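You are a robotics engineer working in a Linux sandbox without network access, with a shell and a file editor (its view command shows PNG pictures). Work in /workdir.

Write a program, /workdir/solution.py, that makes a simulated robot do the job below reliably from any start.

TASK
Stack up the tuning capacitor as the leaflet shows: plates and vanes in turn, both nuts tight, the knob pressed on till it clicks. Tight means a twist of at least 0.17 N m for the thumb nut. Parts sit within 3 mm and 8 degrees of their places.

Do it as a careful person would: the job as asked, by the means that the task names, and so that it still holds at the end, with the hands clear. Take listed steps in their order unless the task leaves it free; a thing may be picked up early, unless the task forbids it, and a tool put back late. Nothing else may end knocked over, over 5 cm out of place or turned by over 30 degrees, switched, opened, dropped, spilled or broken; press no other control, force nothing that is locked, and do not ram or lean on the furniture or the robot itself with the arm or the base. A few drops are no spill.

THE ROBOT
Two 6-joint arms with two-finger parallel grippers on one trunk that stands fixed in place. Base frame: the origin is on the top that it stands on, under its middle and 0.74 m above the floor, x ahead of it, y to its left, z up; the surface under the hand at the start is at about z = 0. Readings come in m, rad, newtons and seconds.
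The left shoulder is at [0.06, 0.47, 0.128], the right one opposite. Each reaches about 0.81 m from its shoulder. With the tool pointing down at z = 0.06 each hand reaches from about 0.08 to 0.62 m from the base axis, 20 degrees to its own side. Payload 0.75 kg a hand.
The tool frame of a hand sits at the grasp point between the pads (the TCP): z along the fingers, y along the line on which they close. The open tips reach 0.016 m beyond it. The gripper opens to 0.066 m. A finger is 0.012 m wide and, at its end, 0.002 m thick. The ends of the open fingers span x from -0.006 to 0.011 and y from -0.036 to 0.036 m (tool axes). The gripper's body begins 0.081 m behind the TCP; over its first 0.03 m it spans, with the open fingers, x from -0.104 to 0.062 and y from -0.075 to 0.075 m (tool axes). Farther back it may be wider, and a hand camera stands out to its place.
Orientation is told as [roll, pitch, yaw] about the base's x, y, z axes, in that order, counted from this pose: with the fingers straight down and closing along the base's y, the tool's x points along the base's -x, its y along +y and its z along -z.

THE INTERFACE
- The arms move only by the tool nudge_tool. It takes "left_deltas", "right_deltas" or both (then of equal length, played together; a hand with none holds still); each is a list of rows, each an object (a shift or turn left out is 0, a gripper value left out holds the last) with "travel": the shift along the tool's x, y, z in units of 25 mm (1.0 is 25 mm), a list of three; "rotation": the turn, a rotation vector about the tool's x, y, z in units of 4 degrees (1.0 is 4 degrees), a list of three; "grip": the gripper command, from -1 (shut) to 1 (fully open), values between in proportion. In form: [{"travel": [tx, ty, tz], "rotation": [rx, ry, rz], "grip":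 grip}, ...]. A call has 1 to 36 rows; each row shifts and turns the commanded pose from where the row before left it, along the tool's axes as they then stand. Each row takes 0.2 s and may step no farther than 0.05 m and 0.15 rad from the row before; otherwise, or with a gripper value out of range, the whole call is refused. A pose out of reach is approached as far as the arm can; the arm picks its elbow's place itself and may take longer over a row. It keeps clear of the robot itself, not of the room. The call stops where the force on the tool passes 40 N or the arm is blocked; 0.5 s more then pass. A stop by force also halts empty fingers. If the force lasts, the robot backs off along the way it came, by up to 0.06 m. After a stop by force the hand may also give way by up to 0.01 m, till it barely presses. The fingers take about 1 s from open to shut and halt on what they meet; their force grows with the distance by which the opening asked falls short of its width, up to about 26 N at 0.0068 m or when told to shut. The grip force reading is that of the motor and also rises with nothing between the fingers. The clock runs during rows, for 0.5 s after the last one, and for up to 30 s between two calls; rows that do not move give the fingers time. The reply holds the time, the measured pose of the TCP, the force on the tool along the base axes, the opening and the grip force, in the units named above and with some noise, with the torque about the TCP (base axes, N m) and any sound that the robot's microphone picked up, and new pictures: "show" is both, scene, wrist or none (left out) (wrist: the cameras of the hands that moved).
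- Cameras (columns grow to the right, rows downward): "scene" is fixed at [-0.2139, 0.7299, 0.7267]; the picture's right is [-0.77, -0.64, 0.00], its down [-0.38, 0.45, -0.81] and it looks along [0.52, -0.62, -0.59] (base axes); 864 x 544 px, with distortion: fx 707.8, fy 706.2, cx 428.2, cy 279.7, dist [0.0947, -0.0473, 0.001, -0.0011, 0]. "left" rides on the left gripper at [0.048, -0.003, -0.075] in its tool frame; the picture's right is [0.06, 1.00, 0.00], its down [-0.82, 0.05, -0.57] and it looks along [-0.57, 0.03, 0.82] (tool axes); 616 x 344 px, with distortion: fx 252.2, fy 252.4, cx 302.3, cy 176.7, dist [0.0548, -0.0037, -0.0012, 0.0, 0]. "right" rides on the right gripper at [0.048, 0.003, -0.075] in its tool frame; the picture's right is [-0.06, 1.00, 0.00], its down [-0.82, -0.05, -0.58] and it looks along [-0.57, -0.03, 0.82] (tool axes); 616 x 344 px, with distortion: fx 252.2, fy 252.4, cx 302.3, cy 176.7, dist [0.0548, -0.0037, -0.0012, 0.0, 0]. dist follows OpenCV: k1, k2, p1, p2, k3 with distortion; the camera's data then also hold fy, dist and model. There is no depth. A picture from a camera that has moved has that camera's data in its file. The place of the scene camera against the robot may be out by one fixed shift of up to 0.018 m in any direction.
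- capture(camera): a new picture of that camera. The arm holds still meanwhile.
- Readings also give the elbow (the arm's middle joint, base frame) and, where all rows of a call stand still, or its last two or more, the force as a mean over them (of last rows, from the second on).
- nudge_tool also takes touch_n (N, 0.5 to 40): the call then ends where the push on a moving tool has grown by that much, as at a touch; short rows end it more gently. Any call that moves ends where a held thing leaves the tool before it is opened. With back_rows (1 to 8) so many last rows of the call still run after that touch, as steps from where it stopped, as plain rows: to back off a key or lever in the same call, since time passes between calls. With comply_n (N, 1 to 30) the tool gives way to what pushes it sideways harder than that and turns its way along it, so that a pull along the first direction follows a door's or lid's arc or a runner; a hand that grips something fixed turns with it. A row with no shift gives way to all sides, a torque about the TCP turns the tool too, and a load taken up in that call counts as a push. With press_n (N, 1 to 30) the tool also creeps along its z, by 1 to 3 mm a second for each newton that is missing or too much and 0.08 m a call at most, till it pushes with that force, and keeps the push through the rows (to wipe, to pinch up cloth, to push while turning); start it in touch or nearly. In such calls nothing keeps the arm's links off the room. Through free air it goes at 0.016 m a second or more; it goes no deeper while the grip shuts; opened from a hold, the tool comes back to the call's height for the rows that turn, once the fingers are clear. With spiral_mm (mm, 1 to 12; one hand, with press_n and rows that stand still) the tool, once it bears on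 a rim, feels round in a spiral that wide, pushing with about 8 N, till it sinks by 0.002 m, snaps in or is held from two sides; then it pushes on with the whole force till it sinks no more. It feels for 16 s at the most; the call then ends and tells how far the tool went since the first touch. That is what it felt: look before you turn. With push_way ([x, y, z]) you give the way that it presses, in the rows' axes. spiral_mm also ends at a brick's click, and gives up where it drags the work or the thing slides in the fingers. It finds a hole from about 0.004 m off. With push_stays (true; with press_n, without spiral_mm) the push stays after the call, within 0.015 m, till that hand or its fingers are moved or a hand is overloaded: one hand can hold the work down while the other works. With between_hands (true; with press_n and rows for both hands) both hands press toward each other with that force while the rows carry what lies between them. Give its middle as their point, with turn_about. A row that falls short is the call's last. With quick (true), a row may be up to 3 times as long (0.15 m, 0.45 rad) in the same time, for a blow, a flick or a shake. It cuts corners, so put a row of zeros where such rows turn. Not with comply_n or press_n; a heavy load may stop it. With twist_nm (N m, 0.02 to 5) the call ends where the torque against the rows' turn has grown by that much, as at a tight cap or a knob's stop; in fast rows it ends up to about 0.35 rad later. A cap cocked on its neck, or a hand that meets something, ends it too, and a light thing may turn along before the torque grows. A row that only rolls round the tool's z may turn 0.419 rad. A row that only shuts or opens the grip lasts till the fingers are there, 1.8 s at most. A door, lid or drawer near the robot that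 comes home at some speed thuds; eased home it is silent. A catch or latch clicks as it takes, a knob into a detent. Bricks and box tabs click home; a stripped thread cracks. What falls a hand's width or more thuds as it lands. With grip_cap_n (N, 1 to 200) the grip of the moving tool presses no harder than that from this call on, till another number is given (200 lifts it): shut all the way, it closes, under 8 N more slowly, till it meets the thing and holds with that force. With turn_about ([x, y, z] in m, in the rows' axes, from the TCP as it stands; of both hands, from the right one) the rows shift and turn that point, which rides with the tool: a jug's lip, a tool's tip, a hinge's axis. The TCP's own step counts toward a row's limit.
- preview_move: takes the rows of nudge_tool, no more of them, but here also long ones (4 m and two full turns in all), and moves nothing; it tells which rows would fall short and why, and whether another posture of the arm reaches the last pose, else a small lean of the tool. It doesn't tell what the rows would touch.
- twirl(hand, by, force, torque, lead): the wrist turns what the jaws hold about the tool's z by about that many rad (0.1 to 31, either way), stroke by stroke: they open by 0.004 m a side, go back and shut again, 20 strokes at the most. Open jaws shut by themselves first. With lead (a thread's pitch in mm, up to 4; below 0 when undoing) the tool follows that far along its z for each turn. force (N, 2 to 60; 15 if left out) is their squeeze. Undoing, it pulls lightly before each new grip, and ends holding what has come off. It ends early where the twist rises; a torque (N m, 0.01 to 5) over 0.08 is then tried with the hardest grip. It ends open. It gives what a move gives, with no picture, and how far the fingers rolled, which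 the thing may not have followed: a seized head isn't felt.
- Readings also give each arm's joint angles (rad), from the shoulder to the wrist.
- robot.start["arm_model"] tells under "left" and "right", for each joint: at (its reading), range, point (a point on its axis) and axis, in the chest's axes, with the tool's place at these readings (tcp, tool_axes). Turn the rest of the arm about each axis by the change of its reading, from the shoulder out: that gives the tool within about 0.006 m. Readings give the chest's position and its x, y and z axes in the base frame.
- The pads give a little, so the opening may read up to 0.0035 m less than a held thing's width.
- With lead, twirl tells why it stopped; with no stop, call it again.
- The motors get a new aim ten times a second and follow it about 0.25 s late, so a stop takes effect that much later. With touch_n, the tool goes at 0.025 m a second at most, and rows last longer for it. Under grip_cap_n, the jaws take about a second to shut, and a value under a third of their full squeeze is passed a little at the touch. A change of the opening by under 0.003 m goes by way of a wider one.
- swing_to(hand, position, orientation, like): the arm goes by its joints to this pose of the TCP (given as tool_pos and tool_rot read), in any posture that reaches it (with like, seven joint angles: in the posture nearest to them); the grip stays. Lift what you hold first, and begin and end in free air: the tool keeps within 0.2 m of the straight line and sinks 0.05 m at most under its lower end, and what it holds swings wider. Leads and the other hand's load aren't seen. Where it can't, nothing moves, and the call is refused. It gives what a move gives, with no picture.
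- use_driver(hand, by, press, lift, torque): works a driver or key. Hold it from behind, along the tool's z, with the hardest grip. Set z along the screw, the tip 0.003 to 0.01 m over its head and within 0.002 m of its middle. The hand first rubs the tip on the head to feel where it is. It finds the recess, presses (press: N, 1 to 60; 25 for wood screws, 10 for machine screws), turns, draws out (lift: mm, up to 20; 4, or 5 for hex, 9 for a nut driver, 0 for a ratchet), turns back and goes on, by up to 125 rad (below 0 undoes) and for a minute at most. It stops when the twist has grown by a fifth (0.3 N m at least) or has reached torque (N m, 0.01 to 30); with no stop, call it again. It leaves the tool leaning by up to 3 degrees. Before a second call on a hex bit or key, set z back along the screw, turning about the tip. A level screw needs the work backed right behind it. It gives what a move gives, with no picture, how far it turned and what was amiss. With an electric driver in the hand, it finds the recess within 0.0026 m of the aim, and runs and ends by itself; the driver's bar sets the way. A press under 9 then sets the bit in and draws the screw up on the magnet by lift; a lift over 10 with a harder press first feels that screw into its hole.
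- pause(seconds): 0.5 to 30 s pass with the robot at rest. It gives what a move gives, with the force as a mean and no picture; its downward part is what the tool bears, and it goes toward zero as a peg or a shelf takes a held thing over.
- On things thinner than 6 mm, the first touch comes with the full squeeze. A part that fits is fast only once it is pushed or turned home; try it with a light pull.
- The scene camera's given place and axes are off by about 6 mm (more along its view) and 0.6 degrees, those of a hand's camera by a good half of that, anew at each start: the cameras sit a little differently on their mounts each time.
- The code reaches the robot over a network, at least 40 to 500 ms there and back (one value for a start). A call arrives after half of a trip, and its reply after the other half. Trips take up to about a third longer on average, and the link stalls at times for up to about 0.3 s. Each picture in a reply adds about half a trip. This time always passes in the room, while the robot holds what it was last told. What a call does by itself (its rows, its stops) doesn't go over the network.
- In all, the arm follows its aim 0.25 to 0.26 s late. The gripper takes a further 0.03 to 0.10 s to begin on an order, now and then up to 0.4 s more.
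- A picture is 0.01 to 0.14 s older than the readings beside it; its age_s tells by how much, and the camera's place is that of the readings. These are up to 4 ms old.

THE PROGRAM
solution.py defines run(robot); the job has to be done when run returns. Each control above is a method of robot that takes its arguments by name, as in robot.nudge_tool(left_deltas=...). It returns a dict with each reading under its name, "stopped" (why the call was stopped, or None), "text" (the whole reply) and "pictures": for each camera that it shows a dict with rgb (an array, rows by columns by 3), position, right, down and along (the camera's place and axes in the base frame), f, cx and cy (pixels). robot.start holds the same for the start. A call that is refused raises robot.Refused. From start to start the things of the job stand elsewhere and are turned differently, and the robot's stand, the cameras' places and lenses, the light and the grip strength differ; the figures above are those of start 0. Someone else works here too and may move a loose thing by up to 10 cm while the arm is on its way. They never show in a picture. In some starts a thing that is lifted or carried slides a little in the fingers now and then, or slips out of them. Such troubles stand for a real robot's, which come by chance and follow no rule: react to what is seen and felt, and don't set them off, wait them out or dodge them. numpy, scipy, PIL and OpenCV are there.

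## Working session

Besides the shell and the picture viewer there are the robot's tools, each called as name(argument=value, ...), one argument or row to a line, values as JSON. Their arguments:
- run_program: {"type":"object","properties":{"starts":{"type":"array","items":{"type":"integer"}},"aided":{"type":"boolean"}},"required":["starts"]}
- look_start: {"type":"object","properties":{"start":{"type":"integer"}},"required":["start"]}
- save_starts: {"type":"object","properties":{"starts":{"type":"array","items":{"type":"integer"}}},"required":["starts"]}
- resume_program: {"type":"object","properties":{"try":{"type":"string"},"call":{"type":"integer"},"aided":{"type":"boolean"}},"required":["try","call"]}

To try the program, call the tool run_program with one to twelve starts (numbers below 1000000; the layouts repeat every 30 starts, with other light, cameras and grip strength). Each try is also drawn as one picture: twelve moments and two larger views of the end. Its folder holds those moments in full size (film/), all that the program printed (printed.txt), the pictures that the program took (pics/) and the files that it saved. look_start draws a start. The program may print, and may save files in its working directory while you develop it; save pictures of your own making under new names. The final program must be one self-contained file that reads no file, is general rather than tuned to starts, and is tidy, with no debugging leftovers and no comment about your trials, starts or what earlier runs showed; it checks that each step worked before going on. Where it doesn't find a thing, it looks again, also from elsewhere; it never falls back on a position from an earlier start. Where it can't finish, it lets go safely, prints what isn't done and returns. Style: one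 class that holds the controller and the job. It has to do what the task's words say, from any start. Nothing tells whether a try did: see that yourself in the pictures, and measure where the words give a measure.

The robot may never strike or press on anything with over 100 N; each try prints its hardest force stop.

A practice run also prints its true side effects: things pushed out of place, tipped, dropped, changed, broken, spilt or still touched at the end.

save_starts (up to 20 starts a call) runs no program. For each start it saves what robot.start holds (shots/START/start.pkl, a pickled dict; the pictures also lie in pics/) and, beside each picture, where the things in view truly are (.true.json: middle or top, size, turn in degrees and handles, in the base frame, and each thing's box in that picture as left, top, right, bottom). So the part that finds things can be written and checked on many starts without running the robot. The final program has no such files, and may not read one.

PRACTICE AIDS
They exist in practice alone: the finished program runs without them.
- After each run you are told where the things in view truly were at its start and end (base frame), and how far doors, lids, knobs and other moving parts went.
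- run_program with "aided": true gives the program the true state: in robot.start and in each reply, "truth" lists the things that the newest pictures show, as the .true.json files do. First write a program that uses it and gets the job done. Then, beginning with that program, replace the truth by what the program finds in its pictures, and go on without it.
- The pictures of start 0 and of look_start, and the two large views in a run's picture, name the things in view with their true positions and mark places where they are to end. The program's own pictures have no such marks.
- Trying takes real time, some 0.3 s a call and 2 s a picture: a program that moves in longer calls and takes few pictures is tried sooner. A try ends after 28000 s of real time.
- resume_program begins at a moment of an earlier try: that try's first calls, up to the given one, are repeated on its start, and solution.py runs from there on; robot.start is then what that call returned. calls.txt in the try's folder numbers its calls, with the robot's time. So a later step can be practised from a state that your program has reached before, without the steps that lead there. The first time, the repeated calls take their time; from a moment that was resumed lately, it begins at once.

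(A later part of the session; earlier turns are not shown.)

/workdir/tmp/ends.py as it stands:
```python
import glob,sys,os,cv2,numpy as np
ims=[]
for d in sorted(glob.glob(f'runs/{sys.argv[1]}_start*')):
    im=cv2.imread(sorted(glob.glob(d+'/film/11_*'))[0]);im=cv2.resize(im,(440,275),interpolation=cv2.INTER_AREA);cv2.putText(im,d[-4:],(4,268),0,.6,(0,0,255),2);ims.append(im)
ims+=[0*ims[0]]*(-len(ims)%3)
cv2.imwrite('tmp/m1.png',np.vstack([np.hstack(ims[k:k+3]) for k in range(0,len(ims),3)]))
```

run_program(
  starts=[4058,4033,4040,4042,4043,4045,4047,4051,4057,4078],
)

```text
start 4058: the program ran to its end; ended at 1387 s after 508 calls; force stops 0; side effects: none; picture: runs/044_start4058/film.png
truly, at the start (base frame, m): capacitor base middle [0.356, 0.026, 0.051], turned 28.0 degrees; notched plate middle [0.265, 0.244, 0.017], turned -108.0 degrees; notched plate middle [0.31, 0.431, 0.009], turned 18.0 degrees; notched plate middle [0.167, 0.157, 0.009], turned 112.0 degrees; notched plate middle [0.46, 0.392, 0.016], turned 71.0 degrees; ceramic end plate middle [0.379, 0.241, 0.017], turned 79.0 degrees; brass vane middle [0.427, -0.146, 0.015], turned 22.0 degrees; brass vane middle [0.514, -0.29, 0.006], turned 91.0 degrees; red collar middle [0.095, -0.318, 0.005], turned 96.0 degrees; thumb nut middle [0.137, -0.281, 0.007], turned -142.0 degrees; thumb nut middle [0.107, -0.063, 0.007], turned -116.0 degrees; fluted black knob middle [0.3, -0.34, 0.019], turned 108.0 degrees; plate board middle [0.32, 0.27, 0.008], turned -90.0 degrees; leaflet middle [0.582, 0.024, 0.133], turned -89.0 degrees; vane board middle [0.32, -0.26, 0.005], turned -90.0 degrees; blue plug middle [0.196, -0.433, 0.007], turned -90.0 degrees
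truly, at the end (base frame, m): capacitor base middle [0.325, -0.001, 0.051], turned 25.0 degrees; notched plate middle [0.318, 0.012, 0.064], turned 25.0 degrees; notched plate middle [0.319, 0.012, 0.029], turned 25.0 degrees; notched plate middle [0.318, 0.012, 0.053], turned 25.0 degrees; notched plate middle [0.319, 0.012, 0.041], turned 25.0 degrees; ceramic end plate middle [0.324, 0.0, 0.074], turned 25.0 degrees; brass vane middle [0.343, -0.006, 0.064], turned 25.0 degrees; red collar middle [0.329, -0.012, 0.083], turned -121.0 degrees; thumb nut middle [0.275, -0.009, 0.085], turned 115.0 degrees; thumb nut middle [0.362, 0.032, 0.085], turned 129.0 degrees; fluted black knob middle [0.33, -0.012, 0.1], turned 138.0 degrees; blue test lead middle [0.319, -0.46, 0.003]; yellow test lead middle [0.32, 0.47, 0.003]; blue plug middle [0.196, -0.433, 0.007], turned -90.0 degrees; yellow plug middle [0.196, 0.442, 0.007], turned -90.0 degrees; blue plug middle [0.196, -0.487, 0.007], turned -90.0 degrees
Done: stacked, both nuts tight, the knob clicked on.

start 4033: the program ran to its end; ended at 1309 s after 504 calls; force stops 0; side effects: none; picture: runs/044_start4033/film.png
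truly, at the start (base frame, m): capacitor base middle [0.35, 0.005, 0.051], turned -90.0 degrees; notched plate middle [0.412, 0.436, 0.008], turned -21.0 degrees; notched plate middle [0.182, 0.064, 0.006], turned -175.0 degrees; notched plate middle [0.201, 0.149, 0.01], turned -24.0 degrees; notched plate middle [0.277, 0.355, 0.019], turned 5.0 degrees; ceramic end plate middle [0.385, 0.167, 0.02], turned 123.0 degrees; brass vane middle [0.471, -0.12, 0.007], turned -133.0 degrees; brass vane middle [0.219, -0.207, 0.01], turned 87.0 degrees; brass vane middle [0.318, -0.301, 0.015], turned -86.0 degrees; brass vane middle [0.048, -0.29, 0.006], turned -135.0 degrees; red collar middle [0.377, -0.123, 0.005], turned 41.0 degrees; thumb nut middle [0.168, -0.042, 0.007], turned -137.0 degrees; thumb nut middle [0.2, -0.134, 0.007], turned 78.0 degrees; fluted black knob middle [0.272, -0.128, 0.015], turned -15.0 degrees; plate board middle [0.37, 0.27, 0.008], turned -90.0 degrees; vane board middle [0.37, -0.26, 0.005], turned -90.0 degrees
truly, at the end (base frame, m): capacitor base middle [0.35, -0.002, 0.051], turned -89.0 degrees; notched plate middle [0.364, -0.002, 0.041], turned -89.0 degrees; notched plate middle [0.364, -0.002, 0.029], turned -89.0 degrees; notched plate middle [0.364, -0.001, 0.064], turned -89.0 degrees; notched plate middle [0.364, -0.002, 0.053], turned -89.0 degrees; ceramic end plate middle [0.351, -0.002, 0.074], turned -89.0 degrees; brass vane middle [0.338, -0.016, 0.029], turned -89.0 degrees; brass vane middle [0.338, -0.016, 0.064], turned -89.0 degrees; brass vane middle [0.338, -0.016, 0.041], turned -89.0 degrees; brass vane middle [0.338, -0.016, 0.053], turned -89.0 degrees; thumb nut middle [0.364, 0.047, 0.085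], turned 60.0 degrees; thumb nut middle [0.365, -0.049, 0.085], turned -55.0 degrees; fluted black knob middle [0.338, -0.002, 0.1], turned 39.0 degrees; yellow plug middle [0.246, 0.443, 0.007], turned -90.0 degrees; yellow test lead middle [0.369, 0.47, 0.003]; blue plug middle [0.246, -0.433, 0.007], turned -90.0 degrees
Done: stacked, both nuts tight, the knob clicked on.

start 4040: the program ran to its end; ended at 1096 s after 471 calls; force stops 0; side effects: none; picture: runs/044_start4040/film.png
truly, at the start (base frame, m): capacitor base middle [0.213, 0.059, 0.051], turned 30.0 degrees; notched plate middle [0.256, 0.406, 0.022], turned -161.0 degrees; notched plate middle [0.249, 0.32, 0.022], turned 0.0 degrees; notched plate middle [0.286, 0.252, 0.02], turned -10.0 degrees; notched plate middle [0.375, 0.477, 0.012], turned 86.0 degrees; ceramic end plate middle [0.401, 0.279, 0.013], turned 87.0 degrees; brass vane middle [0.321, -0.117, 0.015], turned -18.0 degrees; brass vane middle [0.396, -0.248, 0.015], turned -88.0 degrees; brass vane middle [0.41, 0.074, 0.006], turned -65.0 degrees; brass vane middle [0.296, -0.27, 0.015], turned -169.0 degrees; red collar middle [0.092, -0.234, 0.005], turned -176.0 degrees; thumb nut middle [0.583, -0.204, 0.007], turned 116.0 degrees; thumb nut middle [0.192, -0.079, 0.011], turned -10.0 degrees; fluted black knob middle [0.13, -0.287, 0.01], turned 15.0 degrees; vane board middle [0.303, -0.202, 0.005], turned -88.0 degrees; plate board middle [0.32, 0.32, 0.008], turned -90.0 degrees
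truly, at the end (base frame, m): capacitor base middle [0.213, 0.06, 0.051], turned 29.0 degrees; notched plate middle [0.206, 0.072, 0.029], turned 29.0 degrees; notched plate middle [0.207, 0.072, 0.041], turned 30.0 degrees; notched plate middle [0.207, 0.072, 0.053], turned 29.0 degrees; notched plate middle [0.206, 0.072, 0.065], turned 29.0 degrees; ceramic end plate middle [0.213, 0.061, 0.074], turned 29.0 degrees; brass vane middle [0.231, 0.056, 0.064], turned 30.0 degrees; red collar middle [0.219, 0.049, 0.083], turned 63.0 degrees; thumb nut middle [0.248, 0.096, 0.085], turned 79.0 degrees; thumb nut middle [0.164, 0.049, 0.085], turned 152.0 degrees; fluted black knob middle [0.219, 0.05, 0.1], turned 8.0 degrees; blue test lead middle [0.319, -0.41, 0.003]; blue plug middle [0.196, -0.437, 0.007], turned -90.0 degrees; plate board middle [0.32, 0.321, 0.008], turned -90.0 degrees; blue plug middle [0.196, -0.382, 0.007], turned -90.0 degrees; yellow test lead middle [0.319, 0.521, 0.003]
Done: stacked, both nuts tight, the knob clicked on.

start 4042: the program ran to its end; ended at 1048 s after 406 calls; force stops 0; side effects: none; picture: runs/044_start4042/film.png
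truly, at the start (base frame, m): capacitor base middle [0.29, -0.031, 0.051], turned -93.0 degrees; notched plate middle [0.399, 0.255, 0.019], turned -11.0 degrees; notched plate middle [0.226, 0.109, 0.019], turned -11.0 degrees; notched plate middle [0.161, -0.014, 0.006], turned -104.0 degrees; notched plate middle [0.369, 0.349, 0.017], turned 161.0 degrees; ceramic end plate middle [0.133, 0.327, 0.009], turned 86.0 degrees; brass vane middle [0.223, -0.273, 0.015], turned -135.0 degrees; brass vane middle [0.391, -0.442, 0.01], turned -97.0 degrees; brass vane middle [0.122, -0.346, 0.006], turned 11.0 degrees; brass vane middle [0.367, -0.29, 0.015], turned 66.0 degrees; red collar middle [0.364, -0.145, 0.005], turned 129.0 degrees; thumb nut middle [0.153, -0.157, 0.007], turned 153.0 degrees; thumb nut middle [0.433, -0.117, 0.007], turned -110.0 degrees; fluted black knob middle [0.293, -0.183, 0.017], turned -82.0 degrees; vane board middle [0.32, -0.31, 0.005], turned -90.0 degrees; blue test lead middle [0.319, -0.51, 0.003]
truly, at the end (base frame, m): capacitor base middle [0.29, -0.031, 0.051], turned -93.0 degrees; notched plate middle [0.304, -0.033, 0.041], turned -93.0 degrees; notched plate middle [0.304, -0.032, 0.064], turned -93.0 degrees; notched plate middle [0.304, -0.032, 0.029], turned -93.0 degrees; notched plate middle [0.304, -0.033, 0.053], turned -93.0 degrees; ceramic end plate middle [0.291, -0.032, 0.074], turned -93.0 degrees; brass vane middle [0.277, -0.045, 0.041], turned -93.0 degrees; brass vane middle [0.277, -0.045, 0.053], turned -93.0 degrees; brass vane middle [0.277, -0.045, 0.064], turned -93.0 degrees; brass vane middle [0.278, -0.045, 0.029], turned -93.0 degrees; red collar middle [0.278, -0.03, 0.083], turned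 -173.0 degrees; thumb nut middle [0.307, 0.016, 0.085], turned 30.0 degrees; thumb nut middle [0.302, -0.08, 0.085], turned 57.0 degrees; fluted black knob middle [0.278, -0.031, 0.1], turned 36.0 degrees; yellow test lead middle [0.32, 0.42, 0.003]; blue test lead middle [0.319, -0.51, 0.003]
Done: stacked, both nuts tight, the knob clicked on.

start 4043: the program ran to its end; ended at 1370 s after 516 calls; force stops 0; side effects: none; picture: runs/044_start4043/film.png
truly, at the start (base frame, m): capacitor base middle [0.333, 0.07, 0.051], turned 178.0 degrees; notched plate middle [0.311, 0.482, 0.009], turned 147.0 degrees; notched plate middle [0.249, 0.32, 0.022], turned 0.0 degrees; notched plate middle [0.132, 0.254, 0.006], turned -67.0 degrees; notched plate middle [0.472, 0.36, 0.015], turned 146.0 degrees; ceramic end plate middle [0.371, 0.211, 0.018], turned -45.0 degrees; brass vane middle [0.419, -0.158, 0.015], turned 145.0 degrees; brass vane middle [0.385, -0.292, 0.015], turned -179.0 degrees; brass vane middle [0.255, -0.15, 0.015], turned 128.0 degrees; brass vane middle [0.315, -0.297, 0.015], turned 175.0 degrees; red collar middle [0.103, 0.014, 0.005], turned 84.0 degrees; thumb nut middle [0.158, 0.034, 0.007], turned 19.0 degrees; thumb nut middle [0.463, -0.311, 0.011], turned -146.0 degrees; fluted black knob middle [0.192, -0.251, 0.019], turned 30.0 degrees; leaflet middle [0.577, 0.023, 0.133], turned -90.0 degrees; vane board middle [0.314, -0.211, 0.005], turned -89.0 degrees
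truly, at the end (base frame, m): capacitor base middle [0.307, -0.001, 0.051], turned -179.0 degrees; notched plate middle [0.307, -0.014, 0.053], turned -179.0 degrees; notched plate middle [0.307, -0.014, 0.041], turned -179.0 degrees; notched plate middle [0.307, -0.014, 0.064], turned -179.0 degrees; notched plate middle [0.307, -0.014, 0.029], turned -179.0 degrees; ceramic end plate middle [0.307, -0.002, 0.074], turned -178.0 degrees; brass vane middle [0.293, 0.011, 0.064], turned -179.0 degrees; brass vane middle [0.293, 0.011, 0.029], turned -179.0 degrees; brass vane middle [0.293, 0.011, 0.053], turned 179.0 degrees; brass vane middle [0.293, 0.011, 0.041], turned -179.0 degrees; thumb nut middle [0.355, -0.014, 0.085], turned -152.0 degrees; thumb nut middle [0.259, -0.016, 0.085], turned -162.0 degrees; fluted black knob middle [0.307, 0.011, 0.1], turned 31.0 degrees; blue test lead middle [0.319, -0.41, 0.003]; blue plug middle [0.196, -0.437, 0.007], turned -90.0 degrees; plate board middle [0.32, 0.32, 0.008], turned -90.0 degrees
Done: stacked, both nuts tight, the knob clicked on.

start 4045: the program ran to its end; ended at 1046 s after 425 calls; force stops 0; side effects: none; picture: runs/044_start4045/film.png
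truly, at the start (base frame, m): capacitor base middle [0.28, -0.04, 0.051], turned 169.0 degrees; notched plate middle [0.216, 0.275, 0.015], turned 140.0 degrees; notched plate middle [0.339, 0.289, 0.019], turned 87.0 degrees; notched plate middle [0.458, 0.294, 0.013], turned -90.0 degrees; notched plate middle [0.184, 0.126, 0.006], turned -75.0 degrees; ceramic end plate middle [0.434, 0.12, 0.013], turned 85.0 degrees; brass vane middle [0.399, -0.455, 0.015], turned 17.0 degrees; brass vane middle [0.445, -0.165, 0.006], turned -157.0 degrees; brass vane middle [0.213, -0.194, 0.006], turned 3.0 degrees; brass vane middle [0.5, -0.488, 0.01], turned -2.0 degrees; red collar middle [0.474, -0.375, 0.014], turned -99.0 degrees; thumb nut middle [0.16, -0.348, 0.007], turned 139.0 degrees; thumb nut middle [0.305, -0.349, 0.016], turned -71.0 degrees; fluted black knob middle [0.241, -0.415, 0.019], turned 156.0 degrees; plate board middle [0.37, 0.17, 0.008], turned -90.0 degrees; vane board middle [0.35, -0.38, 0.005], turned -91.0 degrees
truly, at the end (base frame, m): capacitor base middle [0.278, -0.033, 0.051], turned 171.0 degrees; notched plate middle [0.276, -0.046, 0.041], turned 171.0 degrees; notched plate middle [0.276, -0.046, 0.029], turned 171.0 degrees; notched plate middle [0.276, -0.046, 0.053], turned 172.0 degrees; notched plate middle [0.277, -0.046, 0.065], turned 171.0 degrees; ceramic end plate middle [0.278, -0.034, 0.074], turned 171.0 degrees; brass vane middle [0.266, -0.019, 0.053], turned 171.0 degrees; brass vane middle [0.266, -0.019, 0.065], turned 171.0 degrees; red collar middle [0.28, -0.021, 0.083], turned -81.0 degrees; thumb nut middle [0.229, -0.04, 0.085], turned 65.0 degrees; thumb nut middle [0.324, -0.054, 0.085],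 turned 149.0 degrees; fluted black knob middle [0.28, -0.021, 0.1], turned -123.0 degrees; vane board middle [0.35, -0.381, 0.005], turned -91.0 degrees; yellow plug middle [0.246, 0.398, 0.007], turned -90.0 degrees; red plug middle [0.256, 0.453, 0.007], turned -90.0 degrees; yellow test lead middle [0.369, 0.37, 0.003]
The vane slipped out of the right hand.
Done: stacked, both nuts tight, the knob clicked on.

start 4047: the program ran to its end; ended at 1102 s after 446 calls; force stops 0; side effects: none; picture: runs/044_start4047/film.png
truly, at the start (base frame, m): capacitor base middle [0.222, -0.074, 0.051], turned 1.0 degrees; notched plate middle [0.176, 0.344, 0.013], turned -169.0 degrees; notched plate middle [0.45, 0.353, 0.009], turned -16.0 degrees; notched plate middle [0.314, 0.108, 0.019], turned 84.0 degrees; notched plate middle [0.126, 0.107, 0.006], turned 127.0 degrees; ceramic end plate middle [0.418, 0.245, 0.019], turned -165.0 degrees; brass vane middle [0.37, -0.151, 0.006], turned -60.0 degrees; brass vane middle [0.403, -0.256, 0.015], turned 172.0 degrees; brass vane middle [0.413, 0.017, 0.006], turned 15.0 degrees; brass vane middle [0.306, -0.372, 0.015], turned -83.0 degrees; red collar middle [0.115, -0.304, 0.005], turned -100.0 degrees; thumb nut middle [0.118, -0.36, 0.007], turned -128.0 degrees; thumb nut middle [0.554, -0.313, 0.007], turned 92.0 degrees; fluted black knob middle [0.229, -0.445, 0.019], turned 5.0 degrees; yellow test lead middle [0.319, 0.42, 0.003]; red test lead middle [0.319, 0.53, 0.003]
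truly, at the end (base frame, m): capacitor base middle [0.224, -0.031, 0.051], turned 1.0 degrees; notched plate middle [0.225, -0.018, 0.053], turned 1.0 degrees; notched plate middle [0.224, -0.018, 0.065], turned 1.0 degrees; notched plate middle [0.224, -0.018, 0.041], turned 1.0 degrees; notched plate middle [0.224, -0.018, 0.029], turned 1.0 degrees; ceramic end plate middle [0.225, -0.031, 0.074], turned 1.0 degrees; brass vane middle [0.238, -0.043, 0.029], turned 1.0 degrees; brass vane middle [0.239, -0.043, 0.053], turned 1.0 degrees; brass vane middle [0.238, -0.043, 0.064], turned 1.0 degrees; brass vane middle [0.238, -0.043, 0.041], turned 1.0 degrees; thumb nut middle [0.272, -0.017, 0.085], turned -166.0 degrees; thumb nut middle [0.176, -0.018, 0.085], turned 4.0 degrees; fluted black knob middle [0.224, -0.043, 0.1], turned -88.0 degrees; yellow test lead middle [0.319, 0.42, 0.003]; vane board middle [0.311, -0.321, 0.005], turned -83.0 degrees; blue test lead middle [0.32, -0.51, 0.003]
Done: stacked, both nuts tight, the knob clicked on.

start 4051: the program ran to its end; ended at 1358 s after 436 calls; force stops 0; side effects: none; picture: runs/044_start4051/film.png
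truly, at the start (base frame, m): capacitor base middle [0.311, 0.092, 0.051], turned 89.0 degrees; notched plate middle [0.126, 0.07, 0.006], turned 91.0 degrees; notched plate middle [0.202, 0.371, 0.02], turned 62.0 degrees; notched plate middle [0.148, -0.071, 0.006], turned -105.0 degrees; notched plate middle [0.32, 0.446, 0.019], turned 128.0 degrees; ceramic end plate middle [0.459, 0.475, 0.004], turned 168.0 degrees; brass vane middle [0.2, -0.259, 0.015], turned -100.0 degrees; brass vane middle [0.452, -0.323, 0.015], turned 159.0 degrees; brass vane middle [0.418, 0.021, 0.006], turned -179.0 degrees; brass vane middle [0.227, -0.041, 0.006], turned 1.0 degrees; red collar middle [0.415, -0.054, 0.005], turned 93.0 degrees; thumb nut middle [0.294, -0.031, 0.007], turned -57.0 degrees; thumb nut middle [0.115, -0.36, 0.007], turned 115.0 degrees; fluted black knob middle [0.325, -0.159, 0.019], turned -142.0 degrees; leaflet middle [0.581, 0.026, 0.133], turned -91.0 degrees; vane board middle [0.318, -0.234, 0.005], turned -88.0 degrees
truly, at the end (base frame, m): capacitor base middle [0.257, 0.004, 0.051], turned 71.0 degrees; notched plate middle [0.244, 0.009, 0.029], turned 71.0 degrees; notched plate middle [0.244, 0.008, 0.053], turned 71.0 degrees; notched plate middle [0.245, 0.009, 0.065], turned 71.0 degrees; notched plate middle [0.244, 0.009, 0.041], turned 71.0 degrees; ceramic end plate middle [0.459, 0.475, 0.004], turned 168.0 degrees; brass vane middle [0.274, 0.014, 0.029], turned 71.0 degrees; brass vane middle [0.621, -0.209, 0.006], turned -143.0 degrees; brass vane middle [0.274, 0.013, 0.041], turned 70.0 degrees; brass vane middle [0.274, 0.013, 0.053], turned 68.0 degrees; red collar middle [0.415, -0.054, 0.005], turned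 93.0 degrees; thumb nut middle [0.159, 0.167, 0.007], turned -60.0 degrees; thumb nut middle [0.115, -0.36, 0.007], turned 115.0 degrees; fluted black knob middle [0.325, -0.159, 0.019], turned -142.0 degrees; blue test lead middle [0.319, -0.41, 0.003]; plate board middle [0.309, 0.333, 0.008], turned -93.0 degrees
The vane slipped out of the right hand.
The vane slipped out of the right hand.
Not done: no vane was found; still to go on: vane, end plate, collar, thumb nut, thumb nut, knob

start 4057: the program ran to its end; ended at 1091 s after 432 calls; force stops 0; side effects: none; picture: runs/044_start4057/film.png
truly, at the start (base frame, m): capacitor base middle [0.344, -0.108, 0.051], turned 3.0 degrees; notched plate middle [0.223, 0.314, 0.015], turned -50.0 degrees; notched plate middle [0.194, 0.191, 0.014], turned -180.0 degrees; notched plate middle [0.173, 0.005, 0.006], turned -56.0 degrees; notched plate middle [0.527, 0.235, 0.013], turned -111.0 degrees; ceramic end plate middle [0.364, 0.091, 0.02], turned -19.0 degrees; brass vane middle [0.156, -0.284, 0.006], turned 113.0 degrees; brass vane middle [0.471, -0.044, 0.006], turned 0.0 degrees; brass vane middle [0.574, -0.378, 0.006], turned -104.0 degrees; brass vane middle [0.346, -0.349, 0.015], turned -61.0 degrees; red collar middle [0.18, -0.101, 0.005], turned -14.0 degrees; thumb nut middle [0.371, -0.608, 0.007], turned 40.0 degrees; thumb nut middle [0.441, -0.23, 0.008], turned 129.0 degrees; fluted black knob middle [0.376, -0.233, 0.017], turned -9.0 degrees; red test lead middle [0.369, 0.48, 0.003]; yellow test lead middle [0.369, 0.371, 0.005]
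truly, at the end (base frame, m): capacitor base middle [0.289, -0.036, 0.051], turned 8.0 degrees; notched plate middle [0.288, -0.023, 0.041], turned 8.0 degrees; notched plate middle [0.288, -0.023, 0.029], turned 8.0 degrees; notched plate middle [0.288, -0.023, 0.065], turned 8.0 degrees; notched plate middle [0.288, -0.023, 0.053], turned 8.0 degrees; ceramic end plate middle [0.289, -0.035, 0.074], turned 8.0 degrees; brass vane middle [0.305, -0.046, 0.041], turned 9.0 degrees; brass vane middle [0.305, -0.046, 0.053], turned 7.0 degrees; brass vane middle [0.305, -0.046, 0.064], turned 8.0 degrees; brass vane middle [0.305, -0.046, 0.029], turned 8.0 degrees; thumb nut middle [0.335, -0.016, 0.085], turned -107.0 degrees; thumb nut middle [0.24, -0.029, 0.085], turned 2.0 degrees; fluted black knob middle [0.291, -0.048, 0.1], turned -2.0 degrees; yellow plug middle [0.246, 0.397, 0.007], turned -90.0 degrees; red plug middle [0.256, 0.453, 0.007], turned -90.0 degrees; vane board middle [0.37, -0.36, 0.005], turned -90.0 degrees
Done: stacked, both nuts tight, the knob clicked on.

start 4078: the program ran to its end; ended at 1436 s after 518 calls; force stops 0; side effects: none; picture: runs/044_start4078/film.png
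truly, at the start (base frame, m): capacitor base middle [0.335, -0.047, 0.051], turned -10.0 degrees; notched plate middle [0.242, 0.375, 0.016], turned 103.0 degrees; notched plate middle [0.226, 0.19, 0.018], turned -155.0 degrees; notched plate middle [0.121, 0.127, 0.006], turned -95.0 degrees; notched plate middle [0.467, 0.31, 0.01], turned 94.0 degrees; ceramic end plate middle [0.394, 0.144, 0.019], turned 115.0 degrees; brass vane middle [0.192, -0.105, 0.006], turned 171.0 degrees; brass vane middle [0.445, -0.433, 0.015], turned -75.0 degrees; brass vane middle [0.255, -0.351, 0.015], turned -136.0 degrees; brass vane middle [0.529, -0.337, 0.006], turned 56.0 degrees; red collar middle [0.366, -0.181, 0.009], turned 0.0 degrees; thumb nut middle [0.187, -0.181, 0.008], turned -144.0 degrees; thumb nut middle [0.332, -0.346, 0.016], turned -155.0 degrees; fluted black knob middle [0.126, -0.258, 0.01], turned -146.0 degrees; yellow test lead middle [0.313, 0.432, 0.003]; red test lead middle [0.319, 0.53, 0.003]
truly, at the end (base frame, m): capacitor base middle [0.322, -0.037, 0.051], turned -16.0 degrees; notched plate middle [0.325, -0.024, 0.053], turned -16.0 degrees; notched plate middle [0.325, -0.023, 0.041], turned -16.0 degrees; notched plate middle [0.325, -0.024, 0.029], turned -16.0 degrees; notched plate middle [0.325, -0.024, 0.065], turned -16.0 degrees; ceramic end plate middle [0.322, -0.035, 0.074], turned -16.0 degrees; brass vane middle [0.332, -0.052, 0.064], turned -16.0 degrees; brass vane middle [0.332, -0.052, 0.053], turned -16.0 degrees; brass vane middle [0.332, -0.052, 0.041], turned -16.0 degrees; brass vane middle [0.332, -0.052, 0.029], turned -16.0 degrees; thumb nut middle [0.372, -0.036, 0.085], turned 79.0 degrees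; thumb nut middle [0.28, -0.01, 0.085], turned 168.0 degrees; fluted black knob middle [0.319, -0.048, 0.1], turned 156.0 degrees; yellow test lead middle [0.312, 0.432, 0.003]; blue test lead middle [0.319, -0.51, 0.003]; vane board middle [0.32, -0.311, 0.005], turned -90.0 degrees
The plate slipped out of the left hand.
Done: stacked, both nuts tight, the knob clicked on.
```

```bash
cd /workdir && cmp solution.py tmp/final_v5.py && cmp solution.py runs/044_start4051/solution.py && echo same; grep -n -i -E "dbg|truth|open\(|pickle|\.say\(" solution.py | head; grep -c "^class " solution.py; python tmp/ends.py 044
```

```text
same
1
```

View /workdir/tmp/m1.png

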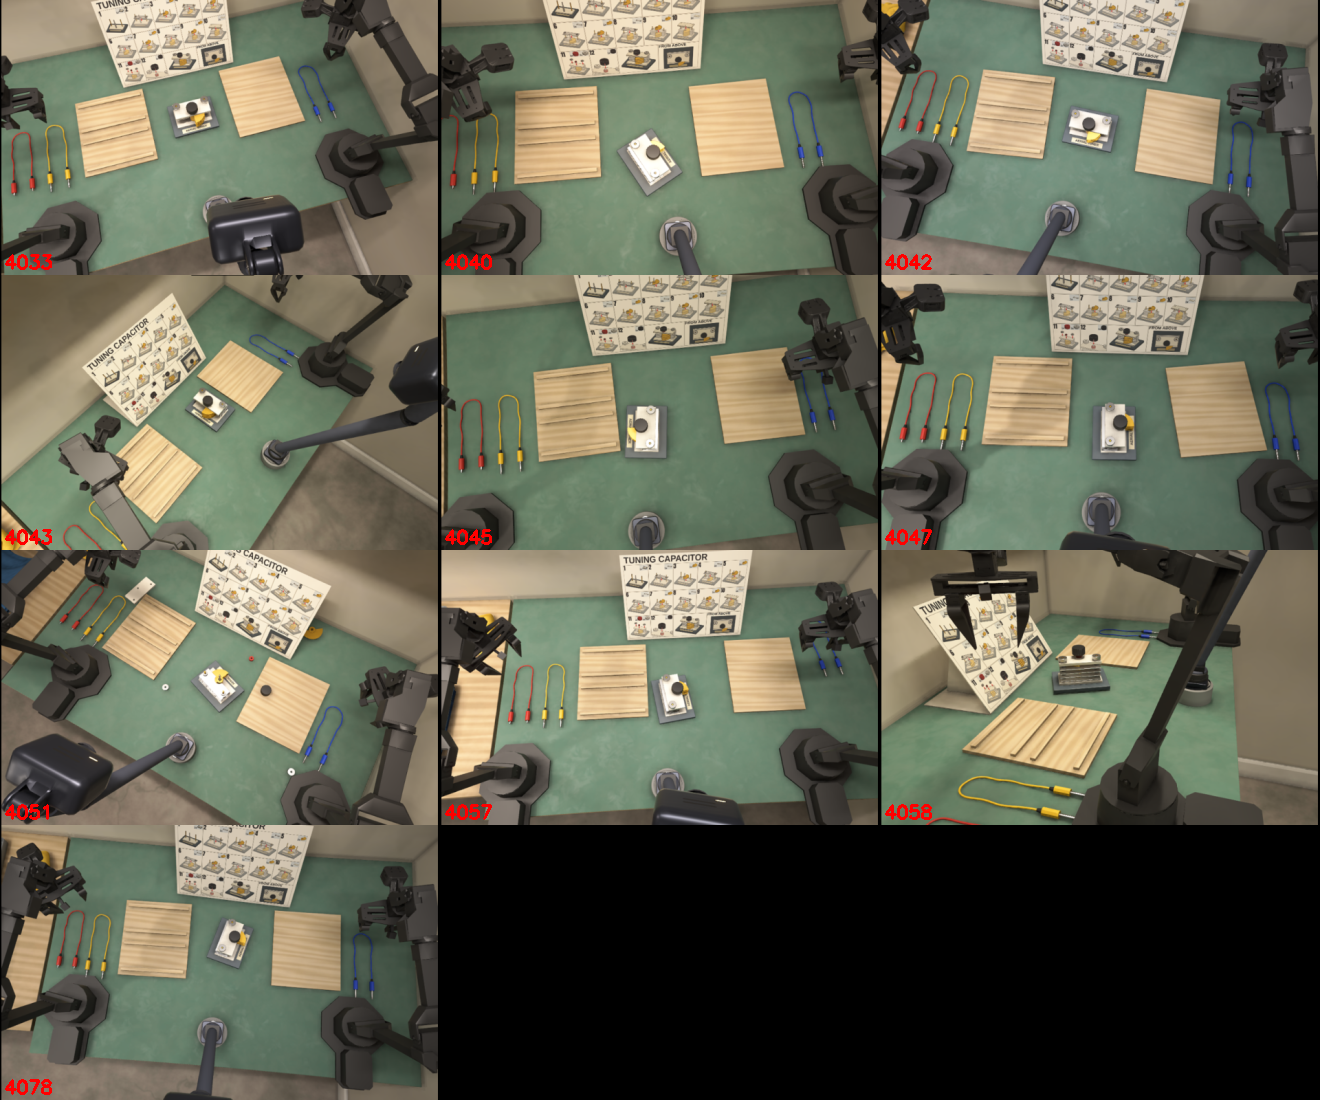

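View /workdir/runs/044_start4051/film.png

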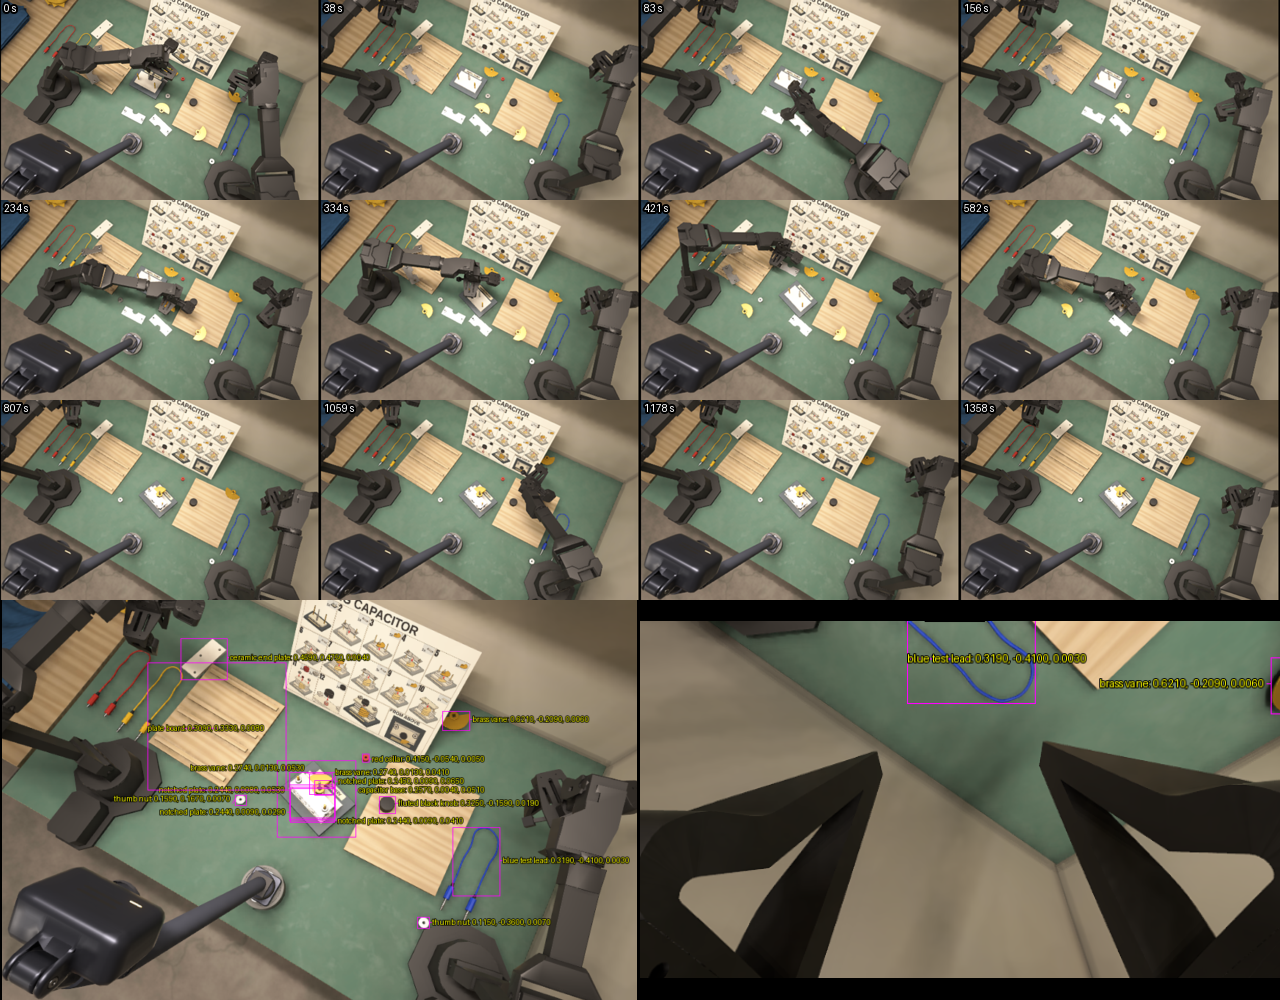

